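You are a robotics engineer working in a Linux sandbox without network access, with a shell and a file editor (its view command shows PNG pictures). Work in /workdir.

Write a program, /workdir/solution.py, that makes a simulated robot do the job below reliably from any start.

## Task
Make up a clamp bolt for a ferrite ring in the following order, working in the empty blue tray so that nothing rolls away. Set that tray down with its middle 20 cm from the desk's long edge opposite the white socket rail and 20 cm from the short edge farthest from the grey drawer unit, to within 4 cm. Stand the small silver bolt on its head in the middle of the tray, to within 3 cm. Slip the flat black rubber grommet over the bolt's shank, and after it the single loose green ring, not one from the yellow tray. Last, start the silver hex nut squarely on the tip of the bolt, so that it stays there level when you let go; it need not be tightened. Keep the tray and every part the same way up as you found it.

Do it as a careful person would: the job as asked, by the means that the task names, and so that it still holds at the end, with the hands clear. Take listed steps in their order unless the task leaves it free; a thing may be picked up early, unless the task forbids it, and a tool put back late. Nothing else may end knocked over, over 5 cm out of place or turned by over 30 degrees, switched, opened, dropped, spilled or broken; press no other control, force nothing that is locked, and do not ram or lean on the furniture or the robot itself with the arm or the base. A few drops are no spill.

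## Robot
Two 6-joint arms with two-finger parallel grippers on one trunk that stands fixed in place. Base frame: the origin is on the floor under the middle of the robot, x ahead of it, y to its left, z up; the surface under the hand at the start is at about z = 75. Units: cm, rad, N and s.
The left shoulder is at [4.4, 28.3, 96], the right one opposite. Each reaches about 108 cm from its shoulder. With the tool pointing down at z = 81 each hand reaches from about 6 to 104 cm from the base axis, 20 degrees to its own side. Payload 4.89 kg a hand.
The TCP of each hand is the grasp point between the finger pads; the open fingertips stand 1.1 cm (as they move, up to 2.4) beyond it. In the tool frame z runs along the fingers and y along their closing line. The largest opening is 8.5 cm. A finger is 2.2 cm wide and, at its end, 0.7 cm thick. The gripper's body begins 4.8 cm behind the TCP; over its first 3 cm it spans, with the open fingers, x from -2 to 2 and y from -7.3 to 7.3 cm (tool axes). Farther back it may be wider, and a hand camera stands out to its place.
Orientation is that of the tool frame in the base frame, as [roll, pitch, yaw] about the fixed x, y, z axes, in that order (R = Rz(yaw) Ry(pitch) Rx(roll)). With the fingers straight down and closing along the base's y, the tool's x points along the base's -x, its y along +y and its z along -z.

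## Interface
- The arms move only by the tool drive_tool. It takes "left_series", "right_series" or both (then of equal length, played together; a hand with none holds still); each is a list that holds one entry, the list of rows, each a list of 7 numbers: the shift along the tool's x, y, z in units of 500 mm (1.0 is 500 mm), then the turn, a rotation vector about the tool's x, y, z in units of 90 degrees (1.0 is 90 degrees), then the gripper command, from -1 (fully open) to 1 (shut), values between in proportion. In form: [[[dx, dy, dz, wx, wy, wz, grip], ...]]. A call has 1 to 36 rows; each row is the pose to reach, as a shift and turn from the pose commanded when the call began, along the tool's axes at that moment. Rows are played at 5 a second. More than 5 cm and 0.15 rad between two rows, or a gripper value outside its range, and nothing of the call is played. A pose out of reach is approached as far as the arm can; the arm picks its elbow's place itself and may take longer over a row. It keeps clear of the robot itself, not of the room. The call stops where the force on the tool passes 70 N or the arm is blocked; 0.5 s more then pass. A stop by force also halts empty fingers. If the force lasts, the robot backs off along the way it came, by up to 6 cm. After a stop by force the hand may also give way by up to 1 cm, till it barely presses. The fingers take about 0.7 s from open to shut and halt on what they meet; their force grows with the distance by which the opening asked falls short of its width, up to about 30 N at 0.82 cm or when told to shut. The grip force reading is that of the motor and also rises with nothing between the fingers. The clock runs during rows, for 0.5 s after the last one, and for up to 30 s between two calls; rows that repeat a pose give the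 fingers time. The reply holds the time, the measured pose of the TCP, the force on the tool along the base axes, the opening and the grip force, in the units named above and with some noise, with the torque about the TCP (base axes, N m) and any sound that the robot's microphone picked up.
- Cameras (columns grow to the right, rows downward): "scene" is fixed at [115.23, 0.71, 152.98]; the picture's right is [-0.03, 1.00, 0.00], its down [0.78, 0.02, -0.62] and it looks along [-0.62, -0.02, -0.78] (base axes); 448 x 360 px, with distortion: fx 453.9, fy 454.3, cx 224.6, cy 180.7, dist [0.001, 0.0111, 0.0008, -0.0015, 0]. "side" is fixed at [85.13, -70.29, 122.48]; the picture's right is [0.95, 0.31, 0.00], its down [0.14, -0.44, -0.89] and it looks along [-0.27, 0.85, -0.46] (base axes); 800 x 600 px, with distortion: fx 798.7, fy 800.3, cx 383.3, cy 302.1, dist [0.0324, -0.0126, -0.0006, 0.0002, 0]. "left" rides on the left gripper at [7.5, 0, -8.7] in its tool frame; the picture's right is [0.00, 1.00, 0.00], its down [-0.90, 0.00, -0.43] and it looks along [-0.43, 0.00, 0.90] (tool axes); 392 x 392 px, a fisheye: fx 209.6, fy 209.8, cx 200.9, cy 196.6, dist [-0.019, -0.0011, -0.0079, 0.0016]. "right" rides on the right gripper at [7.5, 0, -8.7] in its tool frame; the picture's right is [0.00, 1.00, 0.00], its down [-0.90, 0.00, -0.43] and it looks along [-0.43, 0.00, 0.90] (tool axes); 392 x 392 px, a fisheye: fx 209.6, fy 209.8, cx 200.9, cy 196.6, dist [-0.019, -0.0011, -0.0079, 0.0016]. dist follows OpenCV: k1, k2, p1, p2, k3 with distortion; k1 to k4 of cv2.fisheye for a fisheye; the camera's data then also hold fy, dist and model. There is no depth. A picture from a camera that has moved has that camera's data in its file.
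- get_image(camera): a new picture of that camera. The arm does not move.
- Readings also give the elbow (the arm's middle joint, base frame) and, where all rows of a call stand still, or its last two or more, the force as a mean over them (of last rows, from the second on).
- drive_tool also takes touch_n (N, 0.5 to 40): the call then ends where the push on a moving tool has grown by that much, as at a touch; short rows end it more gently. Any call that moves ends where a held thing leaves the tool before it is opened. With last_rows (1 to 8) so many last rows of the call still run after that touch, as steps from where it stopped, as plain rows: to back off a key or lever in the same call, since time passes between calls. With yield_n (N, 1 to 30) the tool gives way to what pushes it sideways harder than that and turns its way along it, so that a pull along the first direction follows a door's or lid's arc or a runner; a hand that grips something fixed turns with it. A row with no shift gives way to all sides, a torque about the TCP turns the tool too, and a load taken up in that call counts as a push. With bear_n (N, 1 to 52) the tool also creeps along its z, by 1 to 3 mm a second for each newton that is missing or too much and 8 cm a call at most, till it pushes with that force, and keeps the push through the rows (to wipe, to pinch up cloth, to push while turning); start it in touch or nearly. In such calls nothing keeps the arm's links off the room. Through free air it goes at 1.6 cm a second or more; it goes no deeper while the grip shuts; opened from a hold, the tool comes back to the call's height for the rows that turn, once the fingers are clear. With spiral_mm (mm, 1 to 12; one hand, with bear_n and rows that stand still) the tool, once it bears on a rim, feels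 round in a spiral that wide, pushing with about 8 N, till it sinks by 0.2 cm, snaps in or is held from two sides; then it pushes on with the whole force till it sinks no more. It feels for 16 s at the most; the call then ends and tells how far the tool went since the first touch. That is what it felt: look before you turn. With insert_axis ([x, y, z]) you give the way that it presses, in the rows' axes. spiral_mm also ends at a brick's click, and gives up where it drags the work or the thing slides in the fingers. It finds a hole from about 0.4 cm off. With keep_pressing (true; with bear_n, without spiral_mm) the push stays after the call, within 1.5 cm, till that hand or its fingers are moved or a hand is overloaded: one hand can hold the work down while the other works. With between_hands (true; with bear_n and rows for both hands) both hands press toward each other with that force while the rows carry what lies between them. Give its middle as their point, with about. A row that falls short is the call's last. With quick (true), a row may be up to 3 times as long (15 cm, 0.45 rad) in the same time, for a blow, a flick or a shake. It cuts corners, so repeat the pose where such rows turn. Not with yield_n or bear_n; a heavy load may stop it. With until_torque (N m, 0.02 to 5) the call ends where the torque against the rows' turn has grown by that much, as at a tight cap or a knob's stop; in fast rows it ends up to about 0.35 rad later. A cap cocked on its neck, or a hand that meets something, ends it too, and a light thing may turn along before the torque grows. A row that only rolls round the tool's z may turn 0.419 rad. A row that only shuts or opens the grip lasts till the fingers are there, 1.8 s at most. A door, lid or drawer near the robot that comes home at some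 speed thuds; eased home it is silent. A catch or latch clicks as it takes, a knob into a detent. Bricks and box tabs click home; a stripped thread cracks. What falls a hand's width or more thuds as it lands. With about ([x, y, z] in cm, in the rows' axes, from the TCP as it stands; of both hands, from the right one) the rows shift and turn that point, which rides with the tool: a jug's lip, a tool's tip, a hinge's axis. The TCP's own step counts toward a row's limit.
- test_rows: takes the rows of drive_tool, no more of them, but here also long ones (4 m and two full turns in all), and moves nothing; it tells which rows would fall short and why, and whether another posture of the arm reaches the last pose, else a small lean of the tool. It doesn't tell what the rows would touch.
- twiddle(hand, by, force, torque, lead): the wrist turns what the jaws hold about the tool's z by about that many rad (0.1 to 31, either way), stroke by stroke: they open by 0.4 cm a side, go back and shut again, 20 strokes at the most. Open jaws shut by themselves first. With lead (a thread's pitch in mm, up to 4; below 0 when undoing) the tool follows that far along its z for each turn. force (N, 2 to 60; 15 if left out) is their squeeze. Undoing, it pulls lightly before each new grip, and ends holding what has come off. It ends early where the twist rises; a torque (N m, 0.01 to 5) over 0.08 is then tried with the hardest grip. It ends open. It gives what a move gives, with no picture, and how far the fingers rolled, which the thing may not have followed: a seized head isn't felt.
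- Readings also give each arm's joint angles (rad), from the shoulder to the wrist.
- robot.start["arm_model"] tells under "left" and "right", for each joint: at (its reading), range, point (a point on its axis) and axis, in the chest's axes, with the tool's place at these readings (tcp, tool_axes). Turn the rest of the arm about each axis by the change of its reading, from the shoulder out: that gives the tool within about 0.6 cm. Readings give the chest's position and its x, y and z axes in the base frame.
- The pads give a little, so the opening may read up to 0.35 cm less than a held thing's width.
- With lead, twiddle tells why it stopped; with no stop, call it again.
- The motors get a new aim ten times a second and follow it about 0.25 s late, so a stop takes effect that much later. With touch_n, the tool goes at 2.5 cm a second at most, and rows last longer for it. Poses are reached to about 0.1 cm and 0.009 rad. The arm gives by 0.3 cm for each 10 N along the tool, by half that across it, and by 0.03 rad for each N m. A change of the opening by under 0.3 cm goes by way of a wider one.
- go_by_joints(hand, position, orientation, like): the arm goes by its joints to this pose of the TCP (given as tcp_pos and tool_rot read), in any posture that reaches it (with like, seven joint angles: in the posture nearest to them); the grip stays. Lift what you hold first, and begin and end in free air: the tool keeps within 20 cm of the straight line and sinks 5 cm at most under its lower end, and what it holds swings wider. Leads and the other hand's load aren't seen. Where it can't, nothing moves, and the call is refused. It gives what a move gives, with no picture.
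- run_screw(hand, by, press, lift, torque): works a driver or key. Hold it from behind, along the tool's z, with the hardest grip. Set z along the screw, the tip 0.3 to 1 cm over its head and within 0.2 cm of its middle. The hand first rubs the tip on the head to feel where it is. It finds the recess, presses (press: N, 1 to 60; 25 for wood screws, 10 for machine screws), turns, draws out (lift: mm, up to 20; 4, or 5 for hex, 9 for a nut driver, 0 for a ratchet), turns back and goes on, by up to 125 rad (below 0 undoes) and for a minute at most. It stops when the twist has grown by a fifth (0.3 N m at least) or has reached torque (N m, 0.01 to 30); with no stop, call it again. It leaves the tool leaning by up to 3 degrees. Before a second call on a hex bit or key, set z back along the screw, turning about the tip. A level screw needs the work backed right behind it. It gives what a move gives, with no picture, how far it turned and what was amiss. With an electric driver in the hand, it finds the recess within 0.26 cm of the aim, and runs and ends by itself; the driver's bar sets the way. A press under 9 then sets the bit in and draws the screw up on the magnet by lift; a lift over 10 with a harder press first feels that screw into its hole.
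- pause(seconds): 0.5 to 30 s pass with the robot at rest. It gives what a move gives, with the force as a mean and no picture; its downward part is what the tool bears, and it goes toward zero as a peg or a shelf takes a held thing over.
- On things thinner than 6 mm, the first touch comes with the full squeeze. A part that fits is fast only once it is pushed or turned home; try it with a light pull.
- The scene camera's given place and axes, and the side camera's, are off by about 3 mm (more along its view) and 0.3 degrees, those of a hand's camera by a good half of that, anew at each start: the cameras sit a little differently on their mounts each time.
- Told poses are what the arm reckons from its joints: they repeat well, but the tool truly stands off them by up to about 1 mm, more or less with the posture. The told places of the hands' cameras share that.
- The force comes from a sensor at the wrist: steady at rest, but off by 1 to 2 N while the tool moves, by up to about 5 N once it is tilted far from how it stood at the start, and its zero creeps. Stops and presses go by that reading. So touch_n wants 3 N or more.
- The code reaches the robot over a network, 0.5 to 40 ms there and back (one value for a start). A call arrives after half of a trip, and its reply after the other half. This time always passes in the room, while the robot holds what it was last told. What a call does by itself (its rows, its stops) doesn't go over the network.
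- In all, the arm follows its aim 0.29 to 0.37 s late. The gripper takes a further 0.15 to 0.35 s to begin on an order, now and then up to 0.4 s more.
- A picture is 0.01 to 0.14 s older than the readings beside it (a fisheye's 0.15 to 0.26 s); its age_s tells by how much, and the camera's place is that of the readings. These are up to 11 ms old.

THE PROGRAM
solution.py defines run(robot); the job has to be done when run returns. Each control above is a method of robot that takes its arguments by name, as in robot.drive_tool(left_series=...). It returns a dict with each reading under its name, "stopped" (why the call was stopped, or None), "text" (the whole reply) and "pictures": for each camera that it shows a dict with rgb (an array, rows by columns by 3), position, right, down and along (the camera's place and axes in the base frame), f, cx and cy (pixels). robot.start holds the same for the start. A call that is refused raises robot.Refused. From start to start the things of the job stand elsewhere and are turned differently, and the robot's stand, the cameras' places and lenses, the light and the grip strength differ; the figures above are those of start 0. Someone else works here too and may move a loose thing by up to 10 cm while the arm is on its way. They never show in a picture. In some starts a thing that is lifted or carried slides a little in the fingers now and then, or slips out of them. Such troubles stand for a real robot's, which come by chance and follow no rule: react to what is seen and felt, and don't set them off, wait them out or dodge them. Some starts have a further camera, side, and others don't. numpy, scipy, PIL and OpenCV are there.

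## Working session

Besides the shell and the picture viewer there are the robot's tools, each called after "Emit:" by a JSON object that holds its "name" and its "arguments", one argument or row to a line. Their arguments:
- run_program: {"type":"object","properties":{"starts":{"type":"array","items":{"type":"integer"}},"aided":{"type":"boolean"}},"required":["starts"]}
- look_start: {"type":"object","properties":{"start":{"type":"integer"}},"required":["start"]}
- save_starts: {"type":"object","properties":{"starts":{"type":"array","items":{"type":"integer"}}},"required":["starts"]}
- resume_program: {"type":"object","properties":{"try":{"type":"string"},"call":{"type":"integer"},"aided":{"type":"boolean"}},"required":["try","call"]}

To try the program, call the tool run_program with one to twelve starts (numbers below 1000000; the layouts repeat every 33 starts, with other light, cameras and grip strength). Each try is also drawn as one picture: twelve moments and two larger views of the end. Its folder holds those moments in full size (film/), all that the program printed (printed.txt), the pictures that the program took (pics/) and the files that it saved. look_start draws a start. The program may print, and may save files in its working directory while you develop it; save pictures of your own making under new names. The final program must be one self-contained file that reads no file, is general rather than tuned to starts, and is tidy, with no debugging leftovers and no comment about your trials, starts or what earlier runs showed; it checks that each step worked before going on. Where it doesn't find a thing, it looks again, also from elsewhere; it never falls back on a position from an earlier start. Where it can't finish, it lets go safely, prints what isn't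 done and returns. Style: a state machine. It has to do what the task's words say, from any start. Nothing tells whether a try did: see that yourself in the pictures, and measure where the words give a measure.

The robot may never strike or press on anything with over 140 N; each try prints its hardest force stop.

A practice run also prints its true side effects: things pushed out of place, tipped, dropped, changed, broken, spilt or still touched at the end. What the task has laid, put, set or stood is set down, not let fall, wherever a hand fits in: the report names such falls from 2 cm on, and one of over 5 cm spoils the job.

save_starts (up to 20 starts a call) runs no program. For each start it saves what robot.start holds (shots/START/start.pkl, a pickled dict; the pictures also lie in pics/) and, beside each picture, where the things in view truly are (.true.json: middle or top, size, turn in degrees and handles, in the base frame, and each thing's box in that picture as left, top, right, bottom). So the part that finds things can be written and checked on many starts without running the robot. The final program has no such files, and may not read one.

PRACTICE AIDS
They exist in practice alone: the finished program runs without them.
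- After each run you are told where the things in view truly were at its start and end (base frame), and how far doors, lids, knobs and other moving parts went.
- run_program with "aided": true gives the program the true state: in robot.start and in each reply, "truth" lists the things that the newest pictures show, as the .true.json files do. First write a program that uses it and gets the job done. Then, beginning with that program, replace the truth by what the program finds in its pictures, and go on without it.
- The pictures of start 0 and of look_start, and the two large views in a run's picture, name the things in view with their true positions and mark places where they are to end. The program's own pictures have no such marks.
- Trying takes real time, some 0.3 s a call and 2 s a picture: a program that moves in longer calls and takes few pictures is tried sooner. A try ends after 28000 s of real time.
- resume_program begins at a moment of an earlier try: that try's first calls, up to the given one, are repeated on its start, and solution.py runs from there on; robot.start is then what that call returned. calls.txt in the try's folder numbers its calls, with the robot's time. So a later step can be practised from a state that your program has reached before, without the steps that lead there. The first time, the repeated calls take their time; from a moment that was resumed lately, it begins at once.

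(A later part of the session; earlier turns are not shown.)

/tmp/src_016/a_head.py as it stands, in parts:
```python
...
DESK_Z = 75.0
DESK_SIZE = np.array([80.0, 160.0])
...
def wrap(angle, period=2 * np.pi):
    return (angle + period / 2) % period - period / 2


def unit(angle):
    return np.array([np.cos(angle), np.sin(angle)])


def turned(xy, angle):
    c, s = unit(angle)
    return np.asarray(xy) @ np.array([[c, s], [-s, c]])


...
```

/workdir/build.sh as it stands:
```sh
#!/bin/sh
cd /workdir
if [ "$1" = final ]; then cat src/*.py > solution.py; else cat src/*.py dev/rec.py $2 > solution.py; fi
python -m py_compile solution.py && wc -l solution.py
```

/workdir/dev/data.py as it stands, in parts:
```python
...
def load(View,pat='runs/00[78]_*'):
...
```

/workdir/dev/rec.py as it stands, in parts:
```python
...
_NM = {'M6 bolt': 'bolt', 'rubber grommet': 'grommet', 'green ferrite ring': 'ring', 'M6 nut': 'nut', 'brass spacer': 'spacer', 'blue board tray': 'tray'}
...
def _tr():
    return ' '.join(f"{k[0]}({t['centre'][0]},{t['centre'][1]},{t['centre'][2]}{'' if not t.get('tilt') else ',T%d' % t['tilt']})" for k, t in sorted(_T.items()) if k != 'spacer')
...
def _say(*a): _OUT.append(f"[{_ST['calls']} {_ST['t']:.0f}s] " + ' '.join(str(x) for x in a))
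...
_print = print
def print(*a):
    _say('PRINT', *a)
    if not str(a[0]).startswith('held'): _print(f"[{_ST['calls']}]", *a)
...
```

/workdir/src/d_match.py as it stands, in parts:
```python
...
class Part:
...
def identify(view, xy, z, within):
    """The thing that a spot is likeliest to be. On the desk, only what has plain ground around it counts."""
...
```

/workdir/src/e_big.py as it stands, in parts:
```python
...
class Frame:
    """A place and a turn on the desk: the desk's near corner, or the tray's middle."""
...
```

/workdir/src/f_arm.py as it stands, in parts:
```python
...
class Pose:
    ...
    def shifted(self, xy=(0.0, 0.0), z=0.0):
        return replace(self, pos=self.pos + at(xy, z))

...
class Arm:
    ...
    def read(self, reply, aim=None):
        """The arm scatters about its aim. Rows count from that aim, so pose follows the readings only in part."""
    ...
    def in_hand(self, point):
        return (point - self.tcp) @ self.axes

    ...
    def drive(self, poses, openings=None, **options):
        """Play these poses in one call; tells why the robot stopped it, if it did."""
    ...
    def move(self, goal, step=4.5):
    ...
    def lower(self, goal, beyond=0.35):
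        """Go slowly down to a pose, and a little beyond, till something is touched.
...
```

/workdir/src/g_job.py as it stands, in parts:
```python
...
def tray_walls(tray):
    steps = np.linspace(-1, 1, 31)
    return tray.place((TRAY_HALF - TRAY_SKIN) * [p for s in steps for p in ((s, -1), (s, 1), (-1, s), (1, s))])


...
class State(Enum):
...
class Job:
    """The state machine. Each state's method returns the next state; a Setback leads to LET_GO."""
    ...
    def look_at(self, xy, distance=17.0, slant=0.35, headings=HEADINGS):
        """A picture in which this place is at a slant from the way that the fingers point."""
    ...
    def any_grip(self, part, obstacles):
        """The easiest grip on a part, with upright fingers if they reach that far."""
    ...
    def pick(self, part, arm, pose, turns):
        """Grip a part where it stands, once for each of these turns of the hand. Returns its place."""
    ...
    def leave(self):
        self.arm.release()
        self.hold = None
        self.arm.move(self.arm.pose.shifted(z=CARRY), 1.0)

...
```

View /tmp/v.png

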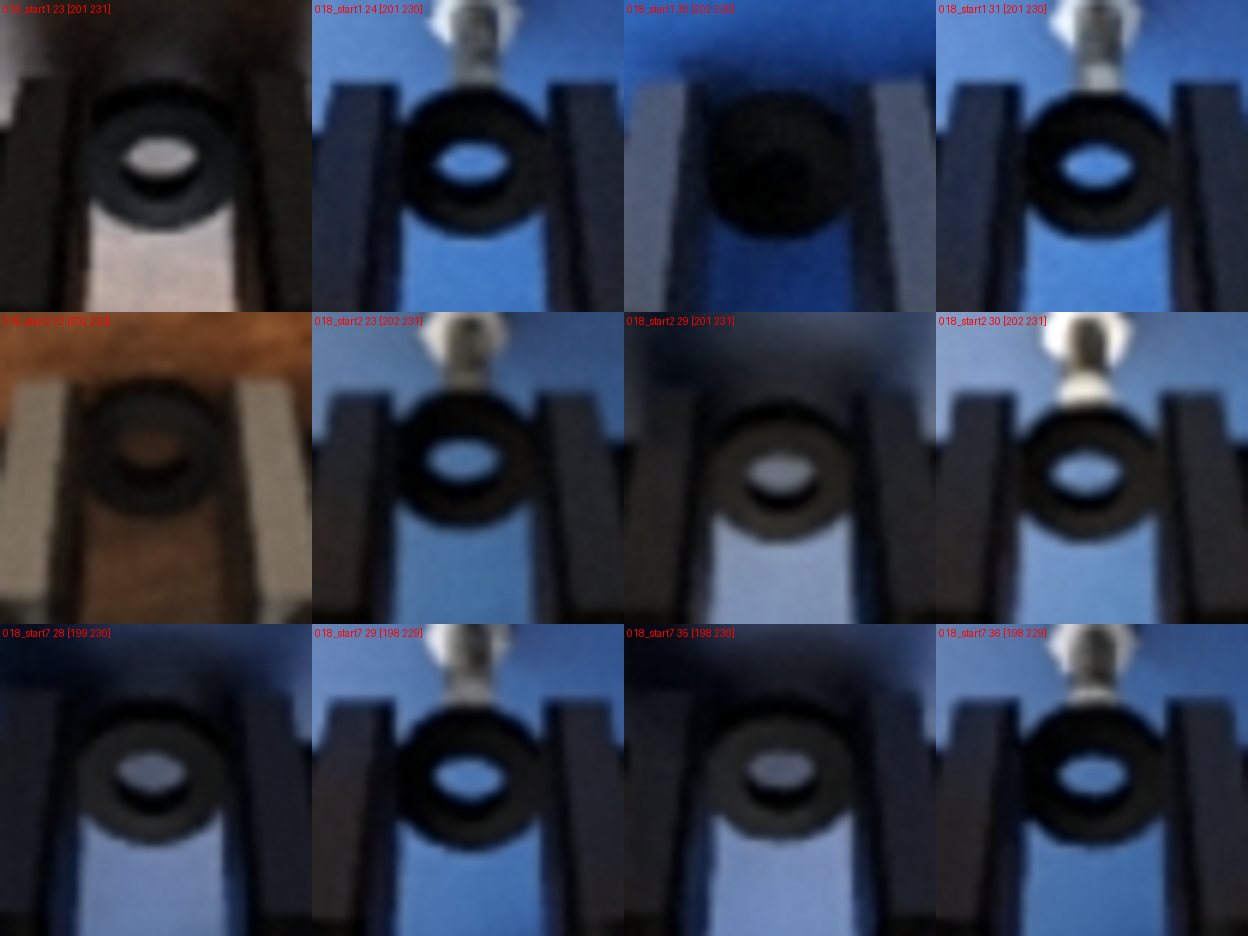

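```bash
cd /workdir; cat > dev/x10.py <<'E'
def _quick_desk(self):
    d=[t for t in self.arms[0].robot.start['truth'] if t['name']=='desk top'][0]
    c=np.array(d.get('top',d.get('centre'))[:2]); yaw=np.radians(-45)
    self.corner=Frame(c-turned(DESK_SIZE/2,yaw),yaw)
    def log(kind,what):
        arm=self.arm; t=_T[kind]; rep=_ST['rep']
        seen=any(_NM.get(x['name'])==kind for x in rep.get('truth') or [])
        _say('OFF',kind,what,arm.in_hand(np.array(t['centre'])).round(2),'T',t['tilt'],'yaw',round(wrap(np.radians(t.get('turn',t.get('yaw',0)))-arm.pose.heading)*57.3),'w',arm.opening,'' if seen else 'unseen')
    for kind in ('grommet','nut','grommet','nut','ring','bolt'):
      try:
        t=_T[kind]
        if t['tilt'] not in (0,180): continue
        part=Part(kind,np.array(t['centre'][:2]))
        v=self.look_at(part.xy); part=identify(v,part.xy,DESK_Z,1.0) or part
        self.tray=Frame(np.array(_T['tray']['centre'][:2]),0.)
        self.pick(part,*self.any_grip(part,np.zeros((0,2))))
        arm=self.arm; home=arm.pose
        for _ in range(3): arm.drive([arm.pose]); log(kind,'rest')
        arm.move(home.shifted(z=.5),1.0); log(kind,'lift .5')
        arm.move(home.shifted(z=3),1.0); log(kind,'lift 3')
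        d=np.array([62.,-8.])-home.pos[:2]; d*=min(1,20/np.linalg.norm(d))
        for f in (.25,.5,.75,1,.75,.5,.25,0):
            arm.move(home.shifted(d*f,z=3),1.5); log(kind,f'carry {f}')
        arm.lower(home); log(kind,'down'); self.leave()
      except Setback as e:
        print(kind,e,_tr()); self.leave()
    return State.DONE
Job.find_desk=_quick_desk
E
./build.sh dev dev/x10.py; python - <<'E'
import json,glob
print(json.load(open(glob.glob('/workdir/shots/*/pics/*scene.true.json')[0]))[:0] if 0 else open(glob.glob('/workdir/shots/*/pics/*scene.true.json')[0]).read()[:600])
E
```

```text
1165 solution.py
{"time_s": 0.0, "things": [{"name": "blue board tray", "centre": [73.8, 25.6, 76.1], "size": [15.0, 11.0, 2.2], "yaw": -147.0, "tilt": 0, "foot_top_z": [75.0, 77.2], "box": [294, 203, 393, 281]}, {"name": "desk top", "top": [113.1, 21.2, 75.0], "size": [154.0, 76.0], "yaw": -135.0}, {"name": "M6 bolt", "centre": [80.5, 17.7, 76.0], "size": [1.1, 1.0, 2.0], "yaw": 76.0, "tilt": 0, "foot_top_z": [75.0, 77.0], "box": [310, 267, 317, 278]}, {"name": "blue board tray", "top": [73.8, 25.6, 75.2], "size": [14.0, 10.0], "yaw": -147.0}, {"name": "rubber grommet", "centre": [76.7, -6.4, 75.2], "size": [
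```

Emit:
{"name": "run_program", "arguments": {
  "starts": [1,2,7,5],
  "aided": true
}}

```text
start 1: the program ran to its end; ended at 0 s after 0 calls; force stops 0; side effects: none; picture: runs/019_start1/film.png
truly, at the start (base frame, cm): blue board tray middle [64.5, 6.8, 76.1], turned -112.0 degrees; M6 bolt middle [75.9, -14.3, 76.0], turned -100.0 degrees; blue board tray top [64.5, 6.8, 75.2], turned -112.0 degrees; rubber grommet middle [82.6, 0.1, 75.2], turned -77.0 degrees; green ferrite ring middle [84.7, -12.6, 75.5], turned 86.0 degrees; M6 nut middle [52.2, -19.4, 75.2], turned 152.0 degrees; gate transformer board middle [83.8, -44.4, 76.4], turned 40.0 degrees; transformer wire middle [85.6, -39.5, 75.3]; driver board middle [90.8, -35.0, 76.0], turned 47.0 degrees; red pulse box middle [89.5, -49.2, 76.1], turned 45.0 degrees; overcurrent sense lead middle [89.9, -52.6, 75.5]; feedback sense lead middle [89.8, -53.0, 75.5]; power bridge board middle [95.4, -40.6, 77.8], turned 45.0 degrees
truly, at the end (base frame, cm): blue board tray middle [64.5, 6.8, 76.1], turned -112.0 degrees; M6 bolt middle [75.9, -14.3, 76.0], turned -100.0 degrees; blue board tray top [64.5, 6.8, 75.2], turned -112.0 degrees; rubber grommet middle [82.6, 0.1, 75.2], turned -77.0 degrees; green ferrite ring middle [84.7, -12.6, 75.5], turned 86.0 degrees; M6 nut middle [52.2, -19.4, 75.2], turned 152.0 degrees; gate transformer board middle [83.8, -44.4, 76.4], turned 40.0 degrees; transformer wire middle [85.6, -39.5, 75.3]; driver board middle [90.8, -35.0, 76.0], turned 47.0 degrees; red pulse box middle [89.5, -49.2, 76.1], turned 45.0 degrees; overcurrent sense lead middle [89.9, -52.6, 75.5]; feedback sense lead middle [89.8, -53.0, 75.5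]; power bridge board middle [95.4, -40.6, 77.8], turned 45.0 degrees
Traceback (most recent call last):
  File "solution.py", line 1133, in run
    try: _run(_Robot(robot))
         ~~~~^^^^^^^^^^^^^^^
  File "solution.py", line 1070, in run
    Job(robot).run()
    ~~~~~~~~~~~~~~^^
  File "solution.py", line 704, in run
    state = handlers[state]()
  File "solution.py", line 1139, in _quick_desk
    d=[t for t in self.arms[0].robot.start['truth'] if t['name']=='desk top'][0]
      ~~~~~~~~~~~~~~~~~~~~~~~~~~~~~~~~~~~~~~~~~~~~~~~~~~~~~~~~~~~~~~~~~~~~~~~^^^
IndexError: list index out of range

b(75.9,-14.3,76.0) g(82.6,0.1,75.2) n(52.2,-19.4,75.2) r(84.7,-12.6,75.5) t(64.5,6.8,76.1) calls 0 pics 0 cpu 0

start 2: the program ran to its end; ended at 321 s after 164 calls; force stops 0; side effects: none; picture: runs/019_start2/film.png
truly, at the start (base frame, cm): blue board tray middle [86.8, 20.9, 76.1], turned 128.0 degrees; desk top top [123.7, 17.7, 75.0], turned -135.0 degrees; M6 bolt middle [61.1, -18.9, 76.0], turned 39.0 degrees; blue board tray top [86.8, 20.9, 75.2], turned 128.0 degrees; rubber grommet middle [86.0, -9.9, 75.2], turned 64.0 degrees; green ferrite ring middle [62.7, -31.6, 75.5], turned 21.0 degrees; M6 nut middle [85.7, -32.8, 75.2], turned -95.0 degrees; green plug middle [87.1, -38.9, 75.3], turned -98.0 degrees; gate transformer board middle [87.4, -47.9, 76.4], turned 40.0 degrees
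truly, at the end (base frame, cm): blue board tray middle [86.8, 20.9, 76.1], turned 128.0 degrees; desk top top [123.7, 17.7, 75.0], turned -135.0 degrees; M6 bolt middle [61.1, -19.0, 76.0], turned 35.0 degrees; blue board tray top [86.8, 20.9, 75.2], turned 128.0 degrees; rubber grommet middle [86.0, -10.0, 75.2], turned 65.0 degrees; green ferrite ring middle [62.8, -31.7, 75.5], turned 21.0 degrees; M6 nut middle [85.8, -32.9, 75.2], turned -93.0 degrees
b(61.1,-19.0,76.0) g(86.0,-10.0,75.2) n(85.8,-32.9,75.2) r(62.8,-31.7,75.5) t(86.8,20.9,76.1) calls 164 pics 12 cpu 3

start 7: the program ran to its end; ended at 0 s after 0 calls; force stops 0; side effects: none; picture: runs/019_start7/film.png
truly, at the start (base frame, cm): blue board tray middle [70.5, 14.9, 76.1], turned -160.0 degrees; M6 bolt middle [94.7, 5.9, 76.0], turned 149.0 degrees; blue board tray top [70.5, 14.9, 75.2], turned -160.0 degrees; rubber grommet middle [97.0, -10.5, 75.2], turned 1.0 degrees; green ferrite ring middle [75.9, 1.1, 75.5], turned 23.0 degrees; M6 nut middle [71.0, -20.4, 75.2], turned 38.0 degrees; brass spacer middle [82.1, -11.2, 75.5], turned -135.0 degrees; green plug middle [83.6, -35.4, 75.3], turned -98.0 degrees; transformer wire middle [85.6, -39.5, 75.3]; transformer wire middle [85.9, -39.5, 75.3]; driver dust cap middle [88.3, -37.3, 75.8], turned -43.0 degrees; gate transformer board middle [83.8, -44.4, 76.4], turned 40.0 degrees; driver board middle [90.8, -35.0, 76.0], turned 47.0 degrees; blue plug middle [83.3, -48.8, 76.0], turned -131.0 degrees; 4A gate lead plug middle [95.1, -31.8, 75.3], turned -155.0 degrees; pulse rate knob middle [86.5, -49.9, 76.2], turned to 0.0 degrees (shut 0.0, open 270.0)
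truly, at the end (base frame, cm): blue board tray middle [70.5, 14.9, 76.1], turned -160.0 degrees; M6 bolt middle [94.7, 5.9, 76.0], turned 149.0 degrees; blue board tray top [70.5, 14.9, 75.2], turned -160.0 degrees; rubber grommet middle [97.0, -10.5, 75.2], turned 1.0 degrees; green ferrite ring middle [75.9, 1.1, 75.5], turned 23.0 degrees; M6 nut middle [71.0, -20.4, 75.2], turned 38.0 degrees; brass spacer middle [82.1, -11.2, 75.5], turned -135.0 degrees; green plug middle [83.6, -35.4, 75.3], turned -98.0 degrees; transformer wire middle [85.6, -39.5, 75.3]; transformer wire middle [85.9, -39.5, 75.3]; driver dust cap middle [88.3, -37.3, 75.8], turned -43.0 degrees; gate transformer board middle [83.8, -44.4, 76.4], turned 40.0 degrees; driver board middle [90.8, -35.0, 76.0], turned 47.0 degrees; blue plug middle [83.3, -48.8, 76.0], turned -131.0 degrees; 4A gate lead plug middle [95.1, -31.8, 75.3], turned -155.0 degrees; pulse rate knob middle [86.5, -49.9, 76.2], turned to 0.0 degrees (shut 0.0, open 270.0)
truly, parts that move: pulse rate knob turns from 0 (shut) to 270 (open) degrees: 0 at the start, 0 to 0 on the way, 0 at the end
Traceback (most recent call last):
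  File "solution.py", line 1133, in run
    try: _run(_Robot(robot))
         ~~~~^^^^^^^^^^^^^^^
  File "solution.py", line 1070, in run
    Job(robot).run()
    ~~~~~~~~~~~~~~^^
  File "solution.py", line 704, in run
    state = handlers[state]()
  File "solution.py", line 1139, in _quick_desk
    d=[t for t in self.arms[0].robot.start['truth'] if t['name']=='desk top'][0]
      ~~~~~~~~~~~~~~~~~~~~~~~~~~~~~~~~~~~~~~~~~~~~~~~~~~~~~~~~~~~~~~~~~~~~~~~^^^
IndexError: list index out of range

b(94.7,5.9,76.0) g(97.0,-10.5,75.2) n(71.0,-20.4,75.2) r(75.9,1.1,75.5) t(70.5,14.9,76.1) calls 0 pics 0 cpu 0

start 5: the program ran to its end; ended at 277 s after 138 calls; force stops 0; side effects: none; picture: runs/019_start5/film.png
truly, at the start (base frame, cm): blue board tray middle [60.2, 8.6, 76.1], turned 125.0 degrees; desk top top [120.2, 21.2, 75.0], turned -135.0 degrees; M6 bolt middle [76.6, -20.9, 76.0], turned -93.0 degrees; blue board tray top [60.2, 8.6, 75.2], turned 125.0 degrees; rubber grommet middle [92.8, 24.9, 75.2], turned 77.0 degrees; green ferrite ring middle [89.0, -0.9, 75.5], turned 124.0 degrees; M6 nut middle [69.7, -33.4, 75.2], turned -73.0 degrees; gate transformer board middle [83.8, -44.4, 76.4], turned 40.0 degrees; blue plug middle [83.3, -48.8, 76.0], turned -131.0 degrees; green plug middle [83.6, -35.4, 75.3], turned -98.0 degrees; yellow plug middle [83.4, -48.9, 75.3], turned 48.0 degrees; transformer wire middle [85.6, -39.5, 75.3]; transformer wire middle [85.9, -39.5, 75.3]; pulse rate knob middle [86.5, -49.9, 76.2], turned to 0.0 degrees (shut 0.0, open 270.0); driver dust cap middle [88.3, -37.3, 75.8], turned -43.0 degrees; pulse width knob middle [87.6, -51.0, 76.2], turned to 0.0 degrees (shut 0.0, open 270.0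)
truly, at the end (base frame, cm): blue board tray middle [60.2, 8.6, 76.1], turned 125.0 degrees; desk top top [120.2, 21.2, 75.0], turned -135.0 degrees; M6 bolt middle [76.6, -20.7, 76.0], turned -93.0 degrees; blue board tray top [60.2, 8.6, 75.2], turned 125.0 degrees; rubber grommet middle [91.3, 17.9, 75.2], turned 92.0 degrees; green ferrite ring middle [89.2, -1.0, 75.5], turned 124.0 degrees; M6 nut middle [68.7, -29.8, 75.2], turned -70.0 degrees; blue plug middle [83.3, -48.8, 76.0], turned -131.0 degrees; yellow plug middle [83.4, -48.9, 75.3], turned 48.0 degrees
truly, parts that move: pulse rate knob turns from 0 (shut) to 270 (open) degrees: 0 at the start, 0 to 0 on the way, 0 at the end; pulse width knob turns from 0 (shut) to 270 (open) degrees: 0 at the start, 0 to 0 on the way, 0 at the end; bench supply voltage knob turns from 0 (shut) to 270 (open) degrees: 0 at the start, 0 to 0 on the way, 0 at the end; bench supply current limit knob turns from 0 (shut) to 270 (open) degrees: 135 at the start, 135 to 135 on the way, 135 at the end; bench supply power button slides from 0 (shut) to 2 (open) mm: -0 at the start, -0 to -0 on the way, -0 at the end
[6] grommet the grommet is no longer where it was b(76.6,-20.9,76.0) g(91.3,18.0,75.2) n(69.7,-33.4,75.2) r(89.0,-0.9,75.5) t(60.2,8.6,76.1)
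SLIDE [81 161s] SLIDE nut [-0.63 -1.24  3.13] tilt 0 w 0.43
[81] nut the load slipped out of the fingers b(76.6,-20.9,76.0) g(91.3,17.9,75.2) n(68.7,-29.8,75.2) r(89.0,-0.9,75.5) t(60.2,8.6,76.1)
b(76.6,-20.7,76.0) g(91.3,17.9,75.2) n(68.7,-29.8,75.2) r(89.2,-1.0,75.5) t(60.2,8.6,76.1) calls 138 pics 12 cpu 3
```

```bash
cd /workdir; for s in 2 5; do echo == $s; grep -E "OFF|SLIDE" runs/019_start$s/trace.txt | awk '{$1="";$3="";print}' | cut -c1-80 | sed 's/  */ /g' | paste - - | column -t -s$'\t'; done
```

```text
== 2
== 5bash: column: command not found
bash: column: command not found
```

```bash
cd /workdir; for s in 2 5; do echo == $s; grep -E "OFF|SLIDE" runs/019_start$s/trace.txt | awk '{$1="";$3="";print}' | cut -c1-80 | sed 's/  */ /g; s/\[ /[/; s/carry/c/; s/grommet/g/' | paste - - ; done
```

```text
== 2
 24s] g rest [0.12 0. 2.26] T 0 yaw 53 w 1.6	 25s] g rest [0.11 -0. 2.25] T 0 yaw 53 w 1.6
 26s] g rest [0.11 -0. 2.25] T 0 yaw 53 w 1.6	 27s] g lift .5 [0.11 -0.01 2.27] T 0 yaw 53 w 1.6
 29s] g lift 3 [0.08 0.04 2.25] T 0 yaw 53 w 1.6	 31s] g c 0.25 [0.12 -0.05 2.29] T 0 yaw 53 w 1.6
 33s] g c 0.5 [0.05 0.03 2.34] T 0 yaw 53 w 1.6	 35s] g c 0.75 [0.08 -0.07 2.25] T 0 yaw 53 w 1.6
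 37s] g c 1 [0.16 0.05 2.3 ] T 0 yaw 53 w 1.6	 40s] g c 0.75 [0.15 -0.02 2.31] T 0 yaw 53 w 1.6
 42s] g c 0.5 [0.08 -0.04 2.23] T 0 yaw 53 w 1.6	 44s] g c 0.25 [0.09 -0.03 2.3 ] T 0 yaw 52 w 1.6
 46s] g c 0 [0.1 0.04 2.22] T 0 yaw 52 w 1.6	 50s] g down [0.14 0.01 2.24] T 0 yaw 53 w 1.6
 78s] nut rest [0.21 -0.04 2.2 ] T 0 yaw -119 w 1.0	 78s] nut rest [0.21 -0.04 2.2 ] T 0 yaw -119 w 1.0
 79s] nut rest [0.21 -0.04 2.2 ] T 0 yaw -119 w 1.0	 81s] nut lift .5 [0.21 -0.02 2.22] T 0 yaw -119 w 1.0
 83s] nut lift 3 [0.2 -0.01 2.28] T 0 yaw -119 w 1.0	 85s] nut c 0.25 [0.14 -0.01 2.27] T 0 yaw -119 w 1.0
 87s] nut c 0.5 [0.15 -0.04 2.22] T 0 yaw -119 w 1.0	 89s] nut c 0.75 [0.17 -0.03 2.25] T 0 yaw -120 w 1.0
 91s] nut c 1 [0.18 -0. 2.27] T 0 yaw -120 w 1.0	 93s] nut c 0.75 [0.2 0.01 2.29] T 0 yaw -120 w 1.0
 95s] nut c 0.5 [0.15 0. 2.28] T 0 yaw -120 w 1.0	 97s] nut c 0.25 [0.17 0.01 2.22] T 0 yaw -120 w 1.0
 99s] nut c 0 [0.17 0.08 2.25] T 0 yaw -120 w 1.0	 104s] nut down [0.12 -0. 2.2 ] T 0 yaw -120 w 1.0
 131s] g rest [0.1 0.03 2.26] T 1 yaw 45 w 1.56	 132s] g rest [0.1 0.03 2.26] T 1 yaw 45 w 1.56
 132s] g rest [0.12 -0.06 2.26] T 2 yaw 45 w 1.56	 134s] g lift .5 [0.16 -0.05 2.3 ] T 2 yaw 45 w 1.56
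 136s] g lift 3 [0.18 0.05 2.35] T 2 yaw 45 w 1.56	 138s] g c 0.25 [0.2 0.04 2.31] T 1 yaw 45 w 1.56
 140s] g c 0.5 [0.11 -0.01 2.33] T 2 yaw 45 w 1.56	 142s] g c 0.75 [0.14 0.07 2.28] T 1 yaw 45 w 1.56
 144s] g c 1 [0.15 -0.03 2.26] T 1 yaw 45 w 1.56	 146s] g c 0.75 [0.15 -0.03 2.3 ] T 2 yaw 45 w 1.56
 148s] g c 0.5 [0.07 0.01 2.35] T 1 yaw 45 w 1.56	 150s] g c 0.25 [0.14 -0.02 2.32] T 2 yaw 45 w 1.56
 152s] g c 0 [0.15 -0.04 2.34] T 2 yaw 45 w 1.56	 157s] g down [0.18 0.01 2.26] T 1 yaw 45 w 1.56
 184s] nut rest [0.17 -0.01 2.19] T 0 yaw -118 w 1.0	 185s] nut rest [0.17 -0.01 2.19] T 0 yaw -118 w 1.0
 186s] nut rest [0.17 -0.01 2.19] T 0 yaw -118 w 1.0	 188s] nut lift .5 [0.18 -0.03 2.2 ] T 0 yaw -118 w 1.0
 189s] nut lift 3 [0.16 -0.01 2.29] T 0 yaw -118 w 1.0	 192s] nut c 0.25 [0.23 -0.04 2.21] T 0 yaw -118 w 1.0
 194s] nut c 0.5 [0.21 -0.03 2.23] T 0 yaw -118 w 1.0	 196s] nut c 0.75 [0.19 0.03 2.28] T 0 yaw -118 w 1.0
 198s] nut c 1 [0.19 -0.02 2.28] T 0 yaw -118 w 1.0	 200s] nut c 0.75 [0.14 0.02 2.22] T 0 yaw -118 w 1.0
 202s] nut c 0.5 [0.15 -0.04 2.28] T 1 yaw -118 w 1.0	 204s] nut c 0.25 [0.2 0.02 2.28] T 0 yaw -118 w 1.0
 206s] nut c 0 [0.16 -0.04 2.22] T 0 yaw -118 w 1.0	 211s] nut down [0.2 -0.02 2.19] T 0 yaw -118 w 1.0
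 237s] ring rest [0.14 -0.02 2.22] T 0 yaw 21 w 2.36	 238s] ring rest [0.14 -0.02 2.22] T 0 yaw 21 w 2.36
 238s] ring rest [0.14 -0.02 2.22] T 0 yaw 21 w 2.36	 240s] ring lift .5 [0.1 -0.02 2.19] T 0 yaw 21 w 2.36
 242s] ring lift 3 [0.09 0.01 2.2 ] T 0 yaw 21 w 2.36	 244s] ring c 0.25 [0.1 -0.03 2.2 ] T 1 yaw 21 w 2.36
 246s] ring c 0.5 [0.09 0.01 2.18] T 0 yaw 21 w 2.36	 248s] ring c 0.75 [0.15 -0.04 2.18] T 0 yaw 21 w 2.36
 250s] ring c 1 [0.13 0.04 2.2 ] T 1 yaw 21 w 2.36	 252s] ring c 0.75 [0.13 -0.03 2.18] T 0 yaw 21 w 2.36
 254s] ring c 0.5 [0.07 -0.02 2.22] T 0 yaw 21 w 2.36	 256s] ring c 0.25 [0.15 0.05 2.21] T 0 yaw 20 w 2.36
 258s] ring c 0 [0.15 0. 2.18] T 0 yaw 21 w 2.36	 263s] ring down [0.09 0. 2.2 ] T 0 yaw 21 w 2.36
 290s] bolt rest [0.14 -0.03 1.98] T 0 yaw 26 w 0.56	 291s] bolt rest [0.12 0. 1.98] T 0 yaw 26 w 0.56
 291s] bolt rest [0.12 0.01 1.98] T 0 yaw 26 w 0.56	 293s] bolt lift .5 [0.09 0.01 2. ] T 0 yaw 26 w 0.56
 295s] bolt lift 3 [0.07 -0.02 2.04] T 0 yaw 26 w 0.56	 296s] bolt c 0.25 [0.15 -0.01 1.96] T 0 yaw 26 w 0.56
 298s] bolt c 0.5 [0.09 0.02 1.96] T 0 yaw 26 w 0.56	 300s] bolt c 0.75 [0.1 -0.03 1.99] T 0 yaw 26 w 0.56
 301s] bolt c 1 [0.17 0.03 1.96] T 0 yaw 26 w 0.56	 303s] bolt c 0.75 [0.15 -0.03 2.02] T 0 yaw 26 w 0.56
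 305s] bolt c 0.5 [0.17 0.01 1.99] T 0 yaw 26 w 0.56	 306s] bolt c 0.25 [0.08 -0.05 1.99] T 0 yaw 26 w 0.56
 308s] bolt c 0 [0.15 -0.04 2.01] T 0 yaw 26 w 0.56	 313s] bolt down [0.14 0.03 1.99] T 0 yaw 26 w 0.56
== 5
 39s] nut rest [-0.14 0.07 2.21] T 1 yaw -60 w 0.99	 40s] nut rest [-0.14 0.08 2.21] T 0 yaw -60 w 0.99
 41s] nut rest [-0.13 0.07 2.22] T 0 yaw -60 w 0.99	 42s] nut lift .5 [-0.16 0.04 2.23] T 1 yaw -60 w 0.99
 44s] nut lift 3 [-0.09 0.02 2.21] T 1 yaw -60 w 0.99	 46s] nut c 0.25 [-0.09 0.06 2.23] T 0 yaw -60 w 0.99
 48s] nut c 0.5 [-0.11 0.08 2.22] T 0 yaw -60 w 0.99	 50s] nut c 0.75 [-0.14 0.04 2.21] T 1 yaw -60 w 0.99
 52s] nut c 1 [-0.07 0.02 2.31] T 0 yaw -60 w 0.99	 54s] nut c 0.75 [-0.15 0.12 2.2 ] T 0 yaw -60 w 0.99
 56s] nut c 0.5 [-0.09 0.02 2.3 ] T 1 yaw -60 w 0.99	 58s] nut c 0.25 [-0.11 0.07 2.22] T 0 yaw -60 w 0.99
 60s] nut c 0 [-0.11 -0.01 2.25] T 1 yaw -60 w 0.99	 65s] nut down [-0.15 0.05 2.18] T 0 yaw -60 w 0.99
 97s] g rest [0.05 0.01 2.2 ] T 0 yaw 92 w 1.58	 98s] g rest [0.05 0.01 2.2 ] T 0 yaw 92 w 1.58
 98s] g rest [0.05 0.01 2.2 ] T 0 yaw 92 w 1.58	 100s] g lift .5 [0.04 -0.02 2.2 ] T 0 yaw 92 w 1.58
 102s] g lift 3 [0.02 -0.05 2.23] T 0 yaw 92 w 1.58	 104s] g c 0.25 [0.04 -0.02 2.27] T 0 yaw 92 w 1.58
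 106s] g c 0.5 [0.06 0.02 2.2 ] T 0 yaw 92 w 1.58	 108s] g c 0.75 [0.02 -0.03 2.19] T 0 yaw 92 w 1.58
 110s] g c 1 [0.04 -0.02 2.21] T 0 yaw 92 w 1.58	 112s] g c 0.75 [0.07 -0.01 2.22] T 0 yaw 92 w 1.58
 114s] g c 0.5 [0.01 0.02 2.26] T 0 yaw 92 w 1.58	 116s] g c 0.25 [0.05 0.01 2.25] T 0 yaw 92 w 1.58
 118s] g c 0 [0.03 0.05 2.27] T 0 yaw 92 w 1.58	 123s] g down [0.08 0.04 2.16] T 0 yaw 92 w 1.58
 154s] nut rest [-0.14 0.05 2.2 ] T 0 yaw -61 w 0.99	 154s] nut rest [-0.14 0.05 2.2 ] T 0 yaw -61 w 0.99
 155s] nut rest [-0.14 0.05 2.2 ] T 0 yaw -61 w 0.99	 157s] nut lift .5 [-0.07 0.1 2.21] T 1 yaw -61 w 0.99
 159s] nut lift 3 [-0.07 0.03 2.28] T 0 yaw -61 w 0.99	 161s] nut [-0.63 -1.24 3.13] tilt 0 w 0.43
 188s] ring rest [-0.62 -0.05 2.26] T 0 yaw -126 w 2.38	 188s] ring rest [-0.62 -0.05 2.26] T 0 yaw -126 w 2.38
 189s] ring rest [-0.62 -0.05 2.26] T 0 yaw -126 w 2.38	 191s] ring lift .5 [-0.65 -0.06 2.27] T 0 yaw -126 w 2.38
 192s] ring lift 3 [-0.69 -0.08 2.29] T 0 yaw -126 w 2.38	 194s] ring c 0.25 [-0.64 -0.04 2.24] T 0 yaw -126 w 2.38
 196s] ring c 0.5 [-0.69 -0. 2.3 ] T 1 yaw -126 w 2.38	 198s] ring c 0.75 [-0.6 -0.06 2.3 ] T 0 yaw -126 w 2.38
 200s] ring c 1 [-0.68 -0.02 2.22] T 1 yaw -126 w 2.38	 203s] ring c 0.75 [-0.64 -0.03 2.29] T 0 yaw -126 w 2.38
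 205s] ring c 0.5 [-0.58 -0.02 2.3 ] T 1 yaw -126 w 2.38	 207s] ring c 0.25 [-0.6 -0.03 2.26] T 0 yaw -126 w 2.38
 209s] ring c 0 [-0.68 -0.01 2.3 ] T 1 yaw -126 w 2.38	 213s] ring down [-0.61 -0.06 2.27] T 0 yaw -126 w 2.38
 242s] bolt rest [-0.22 0.08 1.99] T 0 yaw -93 w 0.59	 243s] bolt rest [-0.22 0.08 1.99] T 0 yaw -93 w 0.59
 244s] bolt rest [-0.22 0.08 1.99] T 0 yaw -93 w 0.59	 245s] bolt lift .5 [-0.21 0.09 1.99] T 0 yaw -93 w 0.59
 247s] bolt lift 3 [-0.18 0.04 1.94] T 0 yaw -93 w 0.59	 249s] bolt c 0.25 [-0.24 0.04 2.02] T 1 yaw -93 w 0.59
 251s] bolt c 0.5 [-0.21 0.09 1.94] T 0 yaw -93 w 0.59	 253s] bolt c 0.75 [-0.23 0.07 2.02] T 0 yaw -93 w 0.59
 255s] bolt c 1 [-0.21 0.04 1.99] T 0 yaw -93 w 0.59	 257s] bolt c 0.75 [-0.21 0.02 1.95] T 0 yaw -93 w 0.59
 259s] bolt c 0.5 [-0.19 0.07 1.97] T 0 yaw -93 w 0.59	 261s] bolt c 0.25 [-0.18 0.03 2. ] T 0 yaw -93 w 0.59
 263s] bolt c 0 [-0.23 0.06 1.98] T 0 yaw -93 w 0.59	 268s] bolt down [-0.21 0.1 2. ] T 0 yaw -93 w 0.59
```

```bash
cd /workdir; cat > dev/x11.py <<'E'
def _quick_desk(self):
    yaw=np.radians(-45); self.corner=Frame(np.array([30.,-7.]),yaw)
    self.tray=Frame(np.array(_T['tray']['centre'][:2]),np.radians(_T['tray']['yaw']))
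    def off(kind): return self.arm.in_hand(np.array(_T[kind]['centre']))
    for n,kind in enumerate(('grommet','nut','bolt','ring')*5):
      try:
        t=_T[kind]; h=(2.7,.5)[(n+n//4)%2]
        if t['tilt'] not in (0,180): continue
        part=Part(kind,np.array(t['centre'][:2]))
        v=self.look_at(part.xy); part=Part(kind,np.array(_T[kind]['centre'][:2]),yaw=np.radians(_T[kind]['yaw'])); part=identify(v,part.xy,DESK_Z,1.0) or part
        self.pick(part,*self.any_grip(part,np.zeros((0,2))))
        arm=self.arm; home=arm.pose; o=[off(kind)]
        obs=np.vstack([tray_walls(self.tray)]+[x['centre'][:2] for k,x in _T.items() if k not in(kind,'tray')])
        a0=np.arctan2(*(np.array([60.,-8.])-home.pos[:2])[::-1])
        def room(a): return min(np.linalg.norm(obs-part.xy-s*unit(a),axis=1).min() for s in range(2,13))
        a=max(a0+np.linspace(-1.2,1.2,13),key=lambda a:min(room(a),5)-.1*abs(a-a0))
        if room(a)<3.2: h=2.7
        arm.move(home.shifted(z=h),1.0); o.append(off(kind))
        for f in (1,0,1,0):
            arm.move(home.shifted(12*f*unit(a),z=h),1.5); o.append(off(kind))
        arm.lower(home); o.append(off(kind)); self.leave()
        d=np.array(o)-o[0]
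        _say('CARRY',kind,h,np.abs(d).max(0).round(2),_T[kind]['tilt'])
        if np.abs(d).max()>.14: _print('slide',kind,h,d.round(2).tolist())
      except Setback as e:
        self.leave(); _print(n,kind,h,e,_T[kind]['centre'],_T[kind]['tilt'])
    return State.DONE
Job.find_desk=_quick_desk
E
./build.sh dev dev/x11.py
```

```text
1165 solution.py
```

Emit:
{"name": "run_program", "arguments": {
  "starts": [3,9,5,1],
  "aided": true
}}

```text
start 3: the program ran to its end; ended at 911 s after 392 calls; force stops 0; side effects: none; picture: runs/020_start3/film.png
truly, at the start (base frame, cm): blue board tray middle [73.8, 25.6, 76.1], turned -147.0 degrees; desk top top [113.1, 21.2, 75.0], turned -135.0 degrees; M6 bolt middle [80.5, 17.7, 76.0], turned 76.0 degrees; blue board tray top [73.8, 25.6, 75.2], turned -147.0 degrees; rubber grommet middle [76.7, -6.4, 75.2], turned 35.0 degrees; green ferrite ring middle [83.0, -26.7, 75.5], turned 134.0 degrees; M6 nut middle [72.4, -5.7, 75.2], turned 28.0 degrees; green plug middle [76.5, -35.4, 75.3], turned -98.0 degrees; transformer wire middle [78.5, -39.5, 75.3]; transformer wire middle [78.8, -39.5, 75.3]; driver board middle [83.8, -35.0, 76.0], turned 47.0 degrees; gate transformer board middle [76.8, -44.4, 76.4], turned 40.0 degrees; 4A gate lead plug middle [88.0, -31.8, 75.3], turned -155.0 degrees; 3A gate lead plug middle [89.3, -32.3, 75.3], turned -178.0 degrees; power bridge board middle [88.3, -40.6, 77.8], turned 45.0 degrees; 2A gate lead plug middle [90.9, -31.1, 75.3], turned 7.0 degrees
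truly, at the end (base frame, cm): blue board tray middle [73.8, 25.6, 76.1], turned -147.0 degrees; M6 bolt middle [80.3, 16.8, 76.0], turned 58.0 degrees; blue board tray top [73.8, 25.6, 75.2], turned -147.0 degrees; rubber grommet middle [76.8, -7.1, 75.2], turned 24.0 degrees; green ferrite ring middle [83.2, -27.3, 75.5], turned 135.0 degrees; M6 nut middle [72.7, -6.2, 75.2], turned 30.0 degrees; gate transformer board middle [76.8, -44.4, 76.4], turned 40.0 degrees; green plug middle [76.5, -35.4, 75.3], turned -98.0 degrees; transformer wire middle [78.5, -39.5, 75.3]; transformer wire middle [78.8, -39.5, 75.3]; red pulse box middle [82.5, -49.2, 76.1], turned 45.0 degrees; feedback sense lead middle [82.7, -53.0, 75.5]; overcurrent sense lead middle [82.8, -52.6, 75.5]
truly, parts that move: pulse rate knob turns from 0 (shut) to 270 (open) degrees: 0 at the start, 0 to 0 on the way, 0 at the end; pulse width knob turns from 0 (shut) to 270 (open) degrees: 0 at the start, 0 to 0 on the way, 0 at the end
slide nut 0.5 [[0.0, 0.0, 0.0], [0.01, 0.0, 0.03], [-0.04, 0.05, 0.09], [-0.01, 0.02, 0.09], [-0.01, 0.03, 0.17], [-0.01, 0.07, 0.17], [-0.02, 0.03, 0.06]]
slide ring 2.7 [[0.0, 0.0, 0.0], [-0.08, -0.01, 0.17], [-0.07, -0.01, 0.15], [-0.07, 0.01, 0.16], [-0.09, 0.01, 0.1], [-0.01, 0.0, 0.07], [-0.06, 0.04, 0.11]]
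slide bolt 0.5 [[0.0, 0.0, 0.0], [0.0, 0.01, 0.03], [-0.03, -0.01, 0.14], [-0.07, 0.06, 0.12], [-0.05, 0.06, 0.12], [-0.07, -0.01, 0.11], [-0.08, -0.04, 0.14]]
b(80.3,16.8,76.0) g(76.8,-7.1,75.2) n(72.7,-6.2,75.2) r(83.2,-27.3,75.5) t(73.8,25.6,76.1) calls 392 pics 40 cpu 10

start 9: the program ran to its end; ended at 821 s after 359 calls; force stops 0; side effects: none; picture: runs/020_start9/film.png
truly, at the start (base frame, cm): blue board tray middle [65.1, 2.9, 76.1], turned -176.0 degrees; desk top top [113.1, 21.2, 75.0], turned -135.0 degrees; M6 bolt middle [72.9, -17.2, 76.0], turned -139.0 degrees; blue board tray top [65.1, 2.9, 75.2], turned -176.0 degrees; rubber grommet middle [92.8, -12.2, 75.2], turned -36.0 degrees; green ferrite ring middle [92.2, -18.1, 75.5], turned -119.0 degrees; M6 nut middle [61.4, -24.0, 75.2], turned 86.0 degrees; gate transformer board middle [76.8, -44.4, 76.4], turned 40.0 degrees; green plug middle [76.5, -35.4, 75.3], turned -98.0 degrees; transformer wire middle [78.5, -39.5, 75.3]; transformer wire middle [78.8, -39.5, 75.3]; red pulse box middle [82.5, -49.2, 76.1], turned 45.0 degrees; driver board middle [83.8, -35.0, 76.0], turned 47.0 degrees; overcurrent sense lead middle [82.8, -52.6, 75.5]; feedback sense lead middle [82.7, -53.0, 75.5]; power bridge board middle [88.3, -40.6, 77.8], turned 45.0 degrees
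truly, at the end (base frame, cm): blue board tray middle [65.1, 2.9, 76.1], turned -176.0 degrees; desk top top [113.1, 21.2, 75.0], turned -135.0 degrees; M6 bolt middle [69.0, -14.9, 76.0], turned -150.0 degrees; blue board tray top [65.1, 2.9, 75.2], turned -176.0 degrees; rubber grommet middle [84.9, -5.4, 75.2], turned -36.0 degrees; green ferrite ring middle [86.9, -17.2, 75.5], turned -125.0 degrees; M6 nut middle [54.6, -15.4, 75.2], turned 81.0 degrees; gate transformer board middle [76.8, -44.4, 76.4], turned 40.0 degrees; green plug middle [76.5, -35.4, 75.3], turned -98.0 degrees; transformer wire middle [78.5, -39.5, 75.3]; transformer wire middle [78.8, -39.5, 75.3]; red pulse box middle [82.5, -49.2, 76.1], turned 45.0 degrees; feedback sense lead middle [82.7, -53.0, 75.5]; overcurrent sense lead middle [82.8, -52.6, 75.5]
truly, parts that move: bench supply voltage knob turns from 0 (shut) to 270 (open) degrees: 0 at the start, 0 to 0 on the way, 0 at the end
SLIDE [71 169s] SLIDE ring [-1.27 -0.06  0.47] tilt 0 w 3.2
3 ring 0.5 the right arm did not get there: stopped in row 7 (right hand): the held thing left the tool; the commanded pose is now the measured one [86.7, -16.4, 75.5] 0
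SLIDE [107 253s] SLIDE nut [ 1.39 -5.15  2.77] tilt 0 w 0.32
5 nut 2.7 the load slipped out of the fingers [61.0, -17.7, 75.2] 0
SLIDE [162 378s] SLIDE grommet [-1.16 -5.58  2.72] tilt 0 w 0.92
8 grommet 2.7 the load slipped out of the fingers [84.9, -5.1, 75.2] 0
9 nut 0.5 the nut is no longer where it was [54.5, -15.1, 75.2] 0
SLIDE [337 772s] SLIDE bolt [-4.   -4.45  2.84] tilt 0 w 0.0
18 bolt 2.7 the load slipped out of the fingers [69.0, -14.9, 76.0] 0
b(69.0,-14.9,76.0) g(84.9,-5.4,75.2) n(54.6,-15.4,75.2) r(86.9,-17.2,75.5) t(65.1,2.9,76.1) calls 359 pics 40 cpu 10

start 5: the program ran to its end; ended at 846 s after 368 calls; force stops 0; side effects: bolt tipped; picture: runs/020_start5/film.png
truly, at the start (base frame, cm): blue board tray middle [60.2, 8.6, 76.1], turned 125.0 degrees; desk top top [120.2, 21.2, 75.0], turned -135.0 degrees; M6 bolt middle [76.6, -20.9, 76.0], turned -93.0 degrees; blue board tray top [60.2, 8.6, 75.2], turned 125.0 degrees; rubber grommet middle [92.8, 24.9, 75.2], turned 77.0 degrees; green ferrite ring middle [89.0, -0.9, 75.5], turned 124.0 degrees; M6 nut middle [69.7, -33.4, 75.2], turned -73.0 degrees; gate transformer board middle [83.8, -44.4, 76.4], turned 40.0 degrees; blue plug middle [83.3, -48.8, 76.0], turned -131.0 degrees; green plug middle [83.6, -35.4, 75.3], turned -98.0 degrees; yellow plug middle [83.4, -48.9, 75.3], turned 48.0 degrees; transformer wire middle [85.6, -39.5, 75.3]; transformer wire middle [85.9, -39.5, 75.3]; pulse rate knob middle [86.5, -49.9, 76.2], turned to 0.0 degrees (shut 0.0, open 270.0); driver dust cap middle [88.3, -37.3, 75.8], turned -43.0 degrees; pulse width knob middle [87.6, -51.0, 76.2], turned to 0.0 degrees (shut 0.0, open 270.0)
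truly, at the end (base frame, cm): blue board tray middle [60.2, 8.6, 76.1], turned 125.0 degrees; desk top top [120.2, 21.2, 75.0], turned -135.0 degrees; M6 bolt middle [65.4, -9.8, 75.4], turned 159.0 degrees; blue board tray top [60.2, 8.6, 75.2], turned 125.0 degrees; rubber grommet middle [82.0, 14.1, 75.2], turned 73.0 degrees; green ferrite ring middle [89.9, -1.3, 75.5], turned 105.0 degrees; M6 nut middle [75.6, -31.3, 75.2], turned -65.0 degrees; blue plug middle [83.3, -48.8, 76.0], turned -131.0 degrees; yellow plug middle [83.4, -48.9, 75.3], turned 48.0 degrees
truly, parts that move: pulse rate knob turns from 0 (shut) to 270 (open) degrees: 0 at the start, 0 to 0 on the way, 0 at the end; pulse width knob turns from 0 (shut) to 270 (open) degrees: 0 at the start, 0 to 0 on the way, 0 at the end; bench supply voltage knob turns from 0 (shut) to 270 (open) degrees: 0 at the start, 0 to 0 on the way, 0 at the end; bench supply current limit knob turns from 0 (shut) to 270 (open) degrees: 135 at the start, 135 to 135 on the way, 135 at the end; bench supply power button slides from 0 (shut) to 2 (open) mm: -0 at the start, -0 to -0 on the way, -0 at the end
SLIDE [15 35s] SLIDE grommet [-3.05  3.01  2.68] tilt 0 w 0.99
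0 grommet 2.7 the load slipped out of the fingers [87.4, 19.4, 75.2] 0
1 nut 0.5 the fingers closed on 0.43 cm, not on the nut [77.1, -34.4, 75.2] 0
SLIDE [44 97s] SLIDE bolt [2.01 1.75 2.75] tilt 0 w 0.0
2 bolt 2.7 the load slipped out of the fingers [74.6, -19.1, 76.0] 0
SLIDE [117 269s] SLIDE bolt [-0.53  0.08  0.5 ] tilt 0 w 0.56
slide bolt 0.5 [[0.0, 0.0, 0.0], [0.01, 0.01, 0.0], [-0.52, 0.09, 0.5], [-0.53, 0.05, 0.49], [-0.54, 0.01, 0.5], [-0.55, 0.05, 0.49], [-0.55, 0.05, 0.45]]
SLIDE [159 368s] SLIDE grommet [-3.16  3.31  2.8 ] tilt 0 w 0.99
8 grommet 2.7 the load slipped out of the fingers [82.0, 14.2, 75.2] 0
slide nut 0.5 [[0.0, 0.0, 0.0], [-0.01, -0.0, 0.02], [0.01, -0.08, 0.05], [-0.01, -0.07, 0.06], [-0.02, -0.03, 0.1], [-0.05, -0.03, 0.16], [-0.07, -0.01, 0.1]]
SLIDE [253 584s] SLIDE nut [2.11 2.05 2.78] tilt 0 w 0.36
13 nut 2.7 the load slipped out of the fingers [75.5, -31.5, 75.2] 0
SLIDE [345 794s] SLIDE bolt [0.   1.85 3.32] tilt 97 w 0.0
18 bolt 2.7 the load slipped out of the fingers [65.4, -9.8, 75.4] 97
SLIDE [360 827s] SLIDE ring [-0.04 -0.01  0.26] tilt 0 w 2.31
slide ring 0.5 [[0.0, 0.0, 0.0], [-0.02, 0.02, 0.01], [-0.0, -0.05, 0.01], [-0.06, 0.01, 0.26], [-0.11, -0.01, 0.29], [-0.12, -0.04, 0.27], [-0.12, -0.05, 0.27]]
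b(65.4,-9.8,75.4,T97) g(82.0,14.1,75.2) n(75.6,-31.3,75.2) r(89.9,-1.3,75.5) t(60.2,8.6,76.1) calls 368 pics 40 cpu 10

start 1: the program ran to its end; ended at 855 s after 377 calls; force stops 0; side effects: none; picture: runs/020_start1/film.png
truly, at the start (base frame, cm): blue board tray middle [64.5, 6.8, 76.1], turned -112.0 degrees; M6 bolt middle [75.9, -14.3, 76.0], turned -100.0 degrees; blue board tray top [64.5, 6.8, 75.2], turned -112.0 degrees; rubber grommet middle [82.6, 0.1, 75.2], turned -77.0 degrees; green ferrite ring middle [84.7, -12.6, 75.5], turned 86.0 degrees; M6 nut middle [52.2, -19.4, 75.2], turned 152.0 degrees; gate transformer board middle [83.8, -44.4, 76.4], turned 40.0 degrees; transformer wire middle [85.6, -39.5, 75.3]; driver board middle [90.8, -35.0, 76.0], turned 47.0 degrees; red pulse box middle [89.5, -49.2, 76.1], turned 45.0 degrees; overcurrent sense lead middle [89.9, -52.6, 75.5]; feedback sense lead middle [89.8, -53.0, 75.5]; power bridge board middle [95.4, -40.6, 77.8], turned 45.0 degrees
truly, at the end (base frame, cm): blue board tray middle [64.5, 6.8, 76.1], turned -112.0 degrees; M6 bolt middle [75.8, -13.9, 76.0], turned -102.0 degrees; blue board tray top [64.5, 6.8, 75.2], turned -112.0 degrees; rubber grommet middle [82.3, 0.3, 75.2], turned -85.0 degrees; green ferrite ring middle [77.1, -17.4, 75.5], turned 73.0 degrees; M6 nut middle [52.0, -19.1, 75.2], turned 151.0 degrees; blue plug middle [83.3, -48.8, 76.0], turned -131.0 degrees; yellow plug middle [83.4, -48.9, 75.3], turned 48.0 degrees
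truly, parts that move: bench supply voltage knob turns from 0 (shut) to 270 (open) degrees: 0 at the start, 0 to 0 on the way, 0 at the end
3 ring 0.5 the fingers closed on 2.36 cm, not on the grommet [77.1, -17.6, 75.5] 0
b(75.8,-13.9,76.0) g(82.3,0.3,75.2) n(52.0,-19.1,75.2) r(77.1,-17.4,75.5) t(64.5,6.8,76.1) calls 377 pics 40 cpu 9
```

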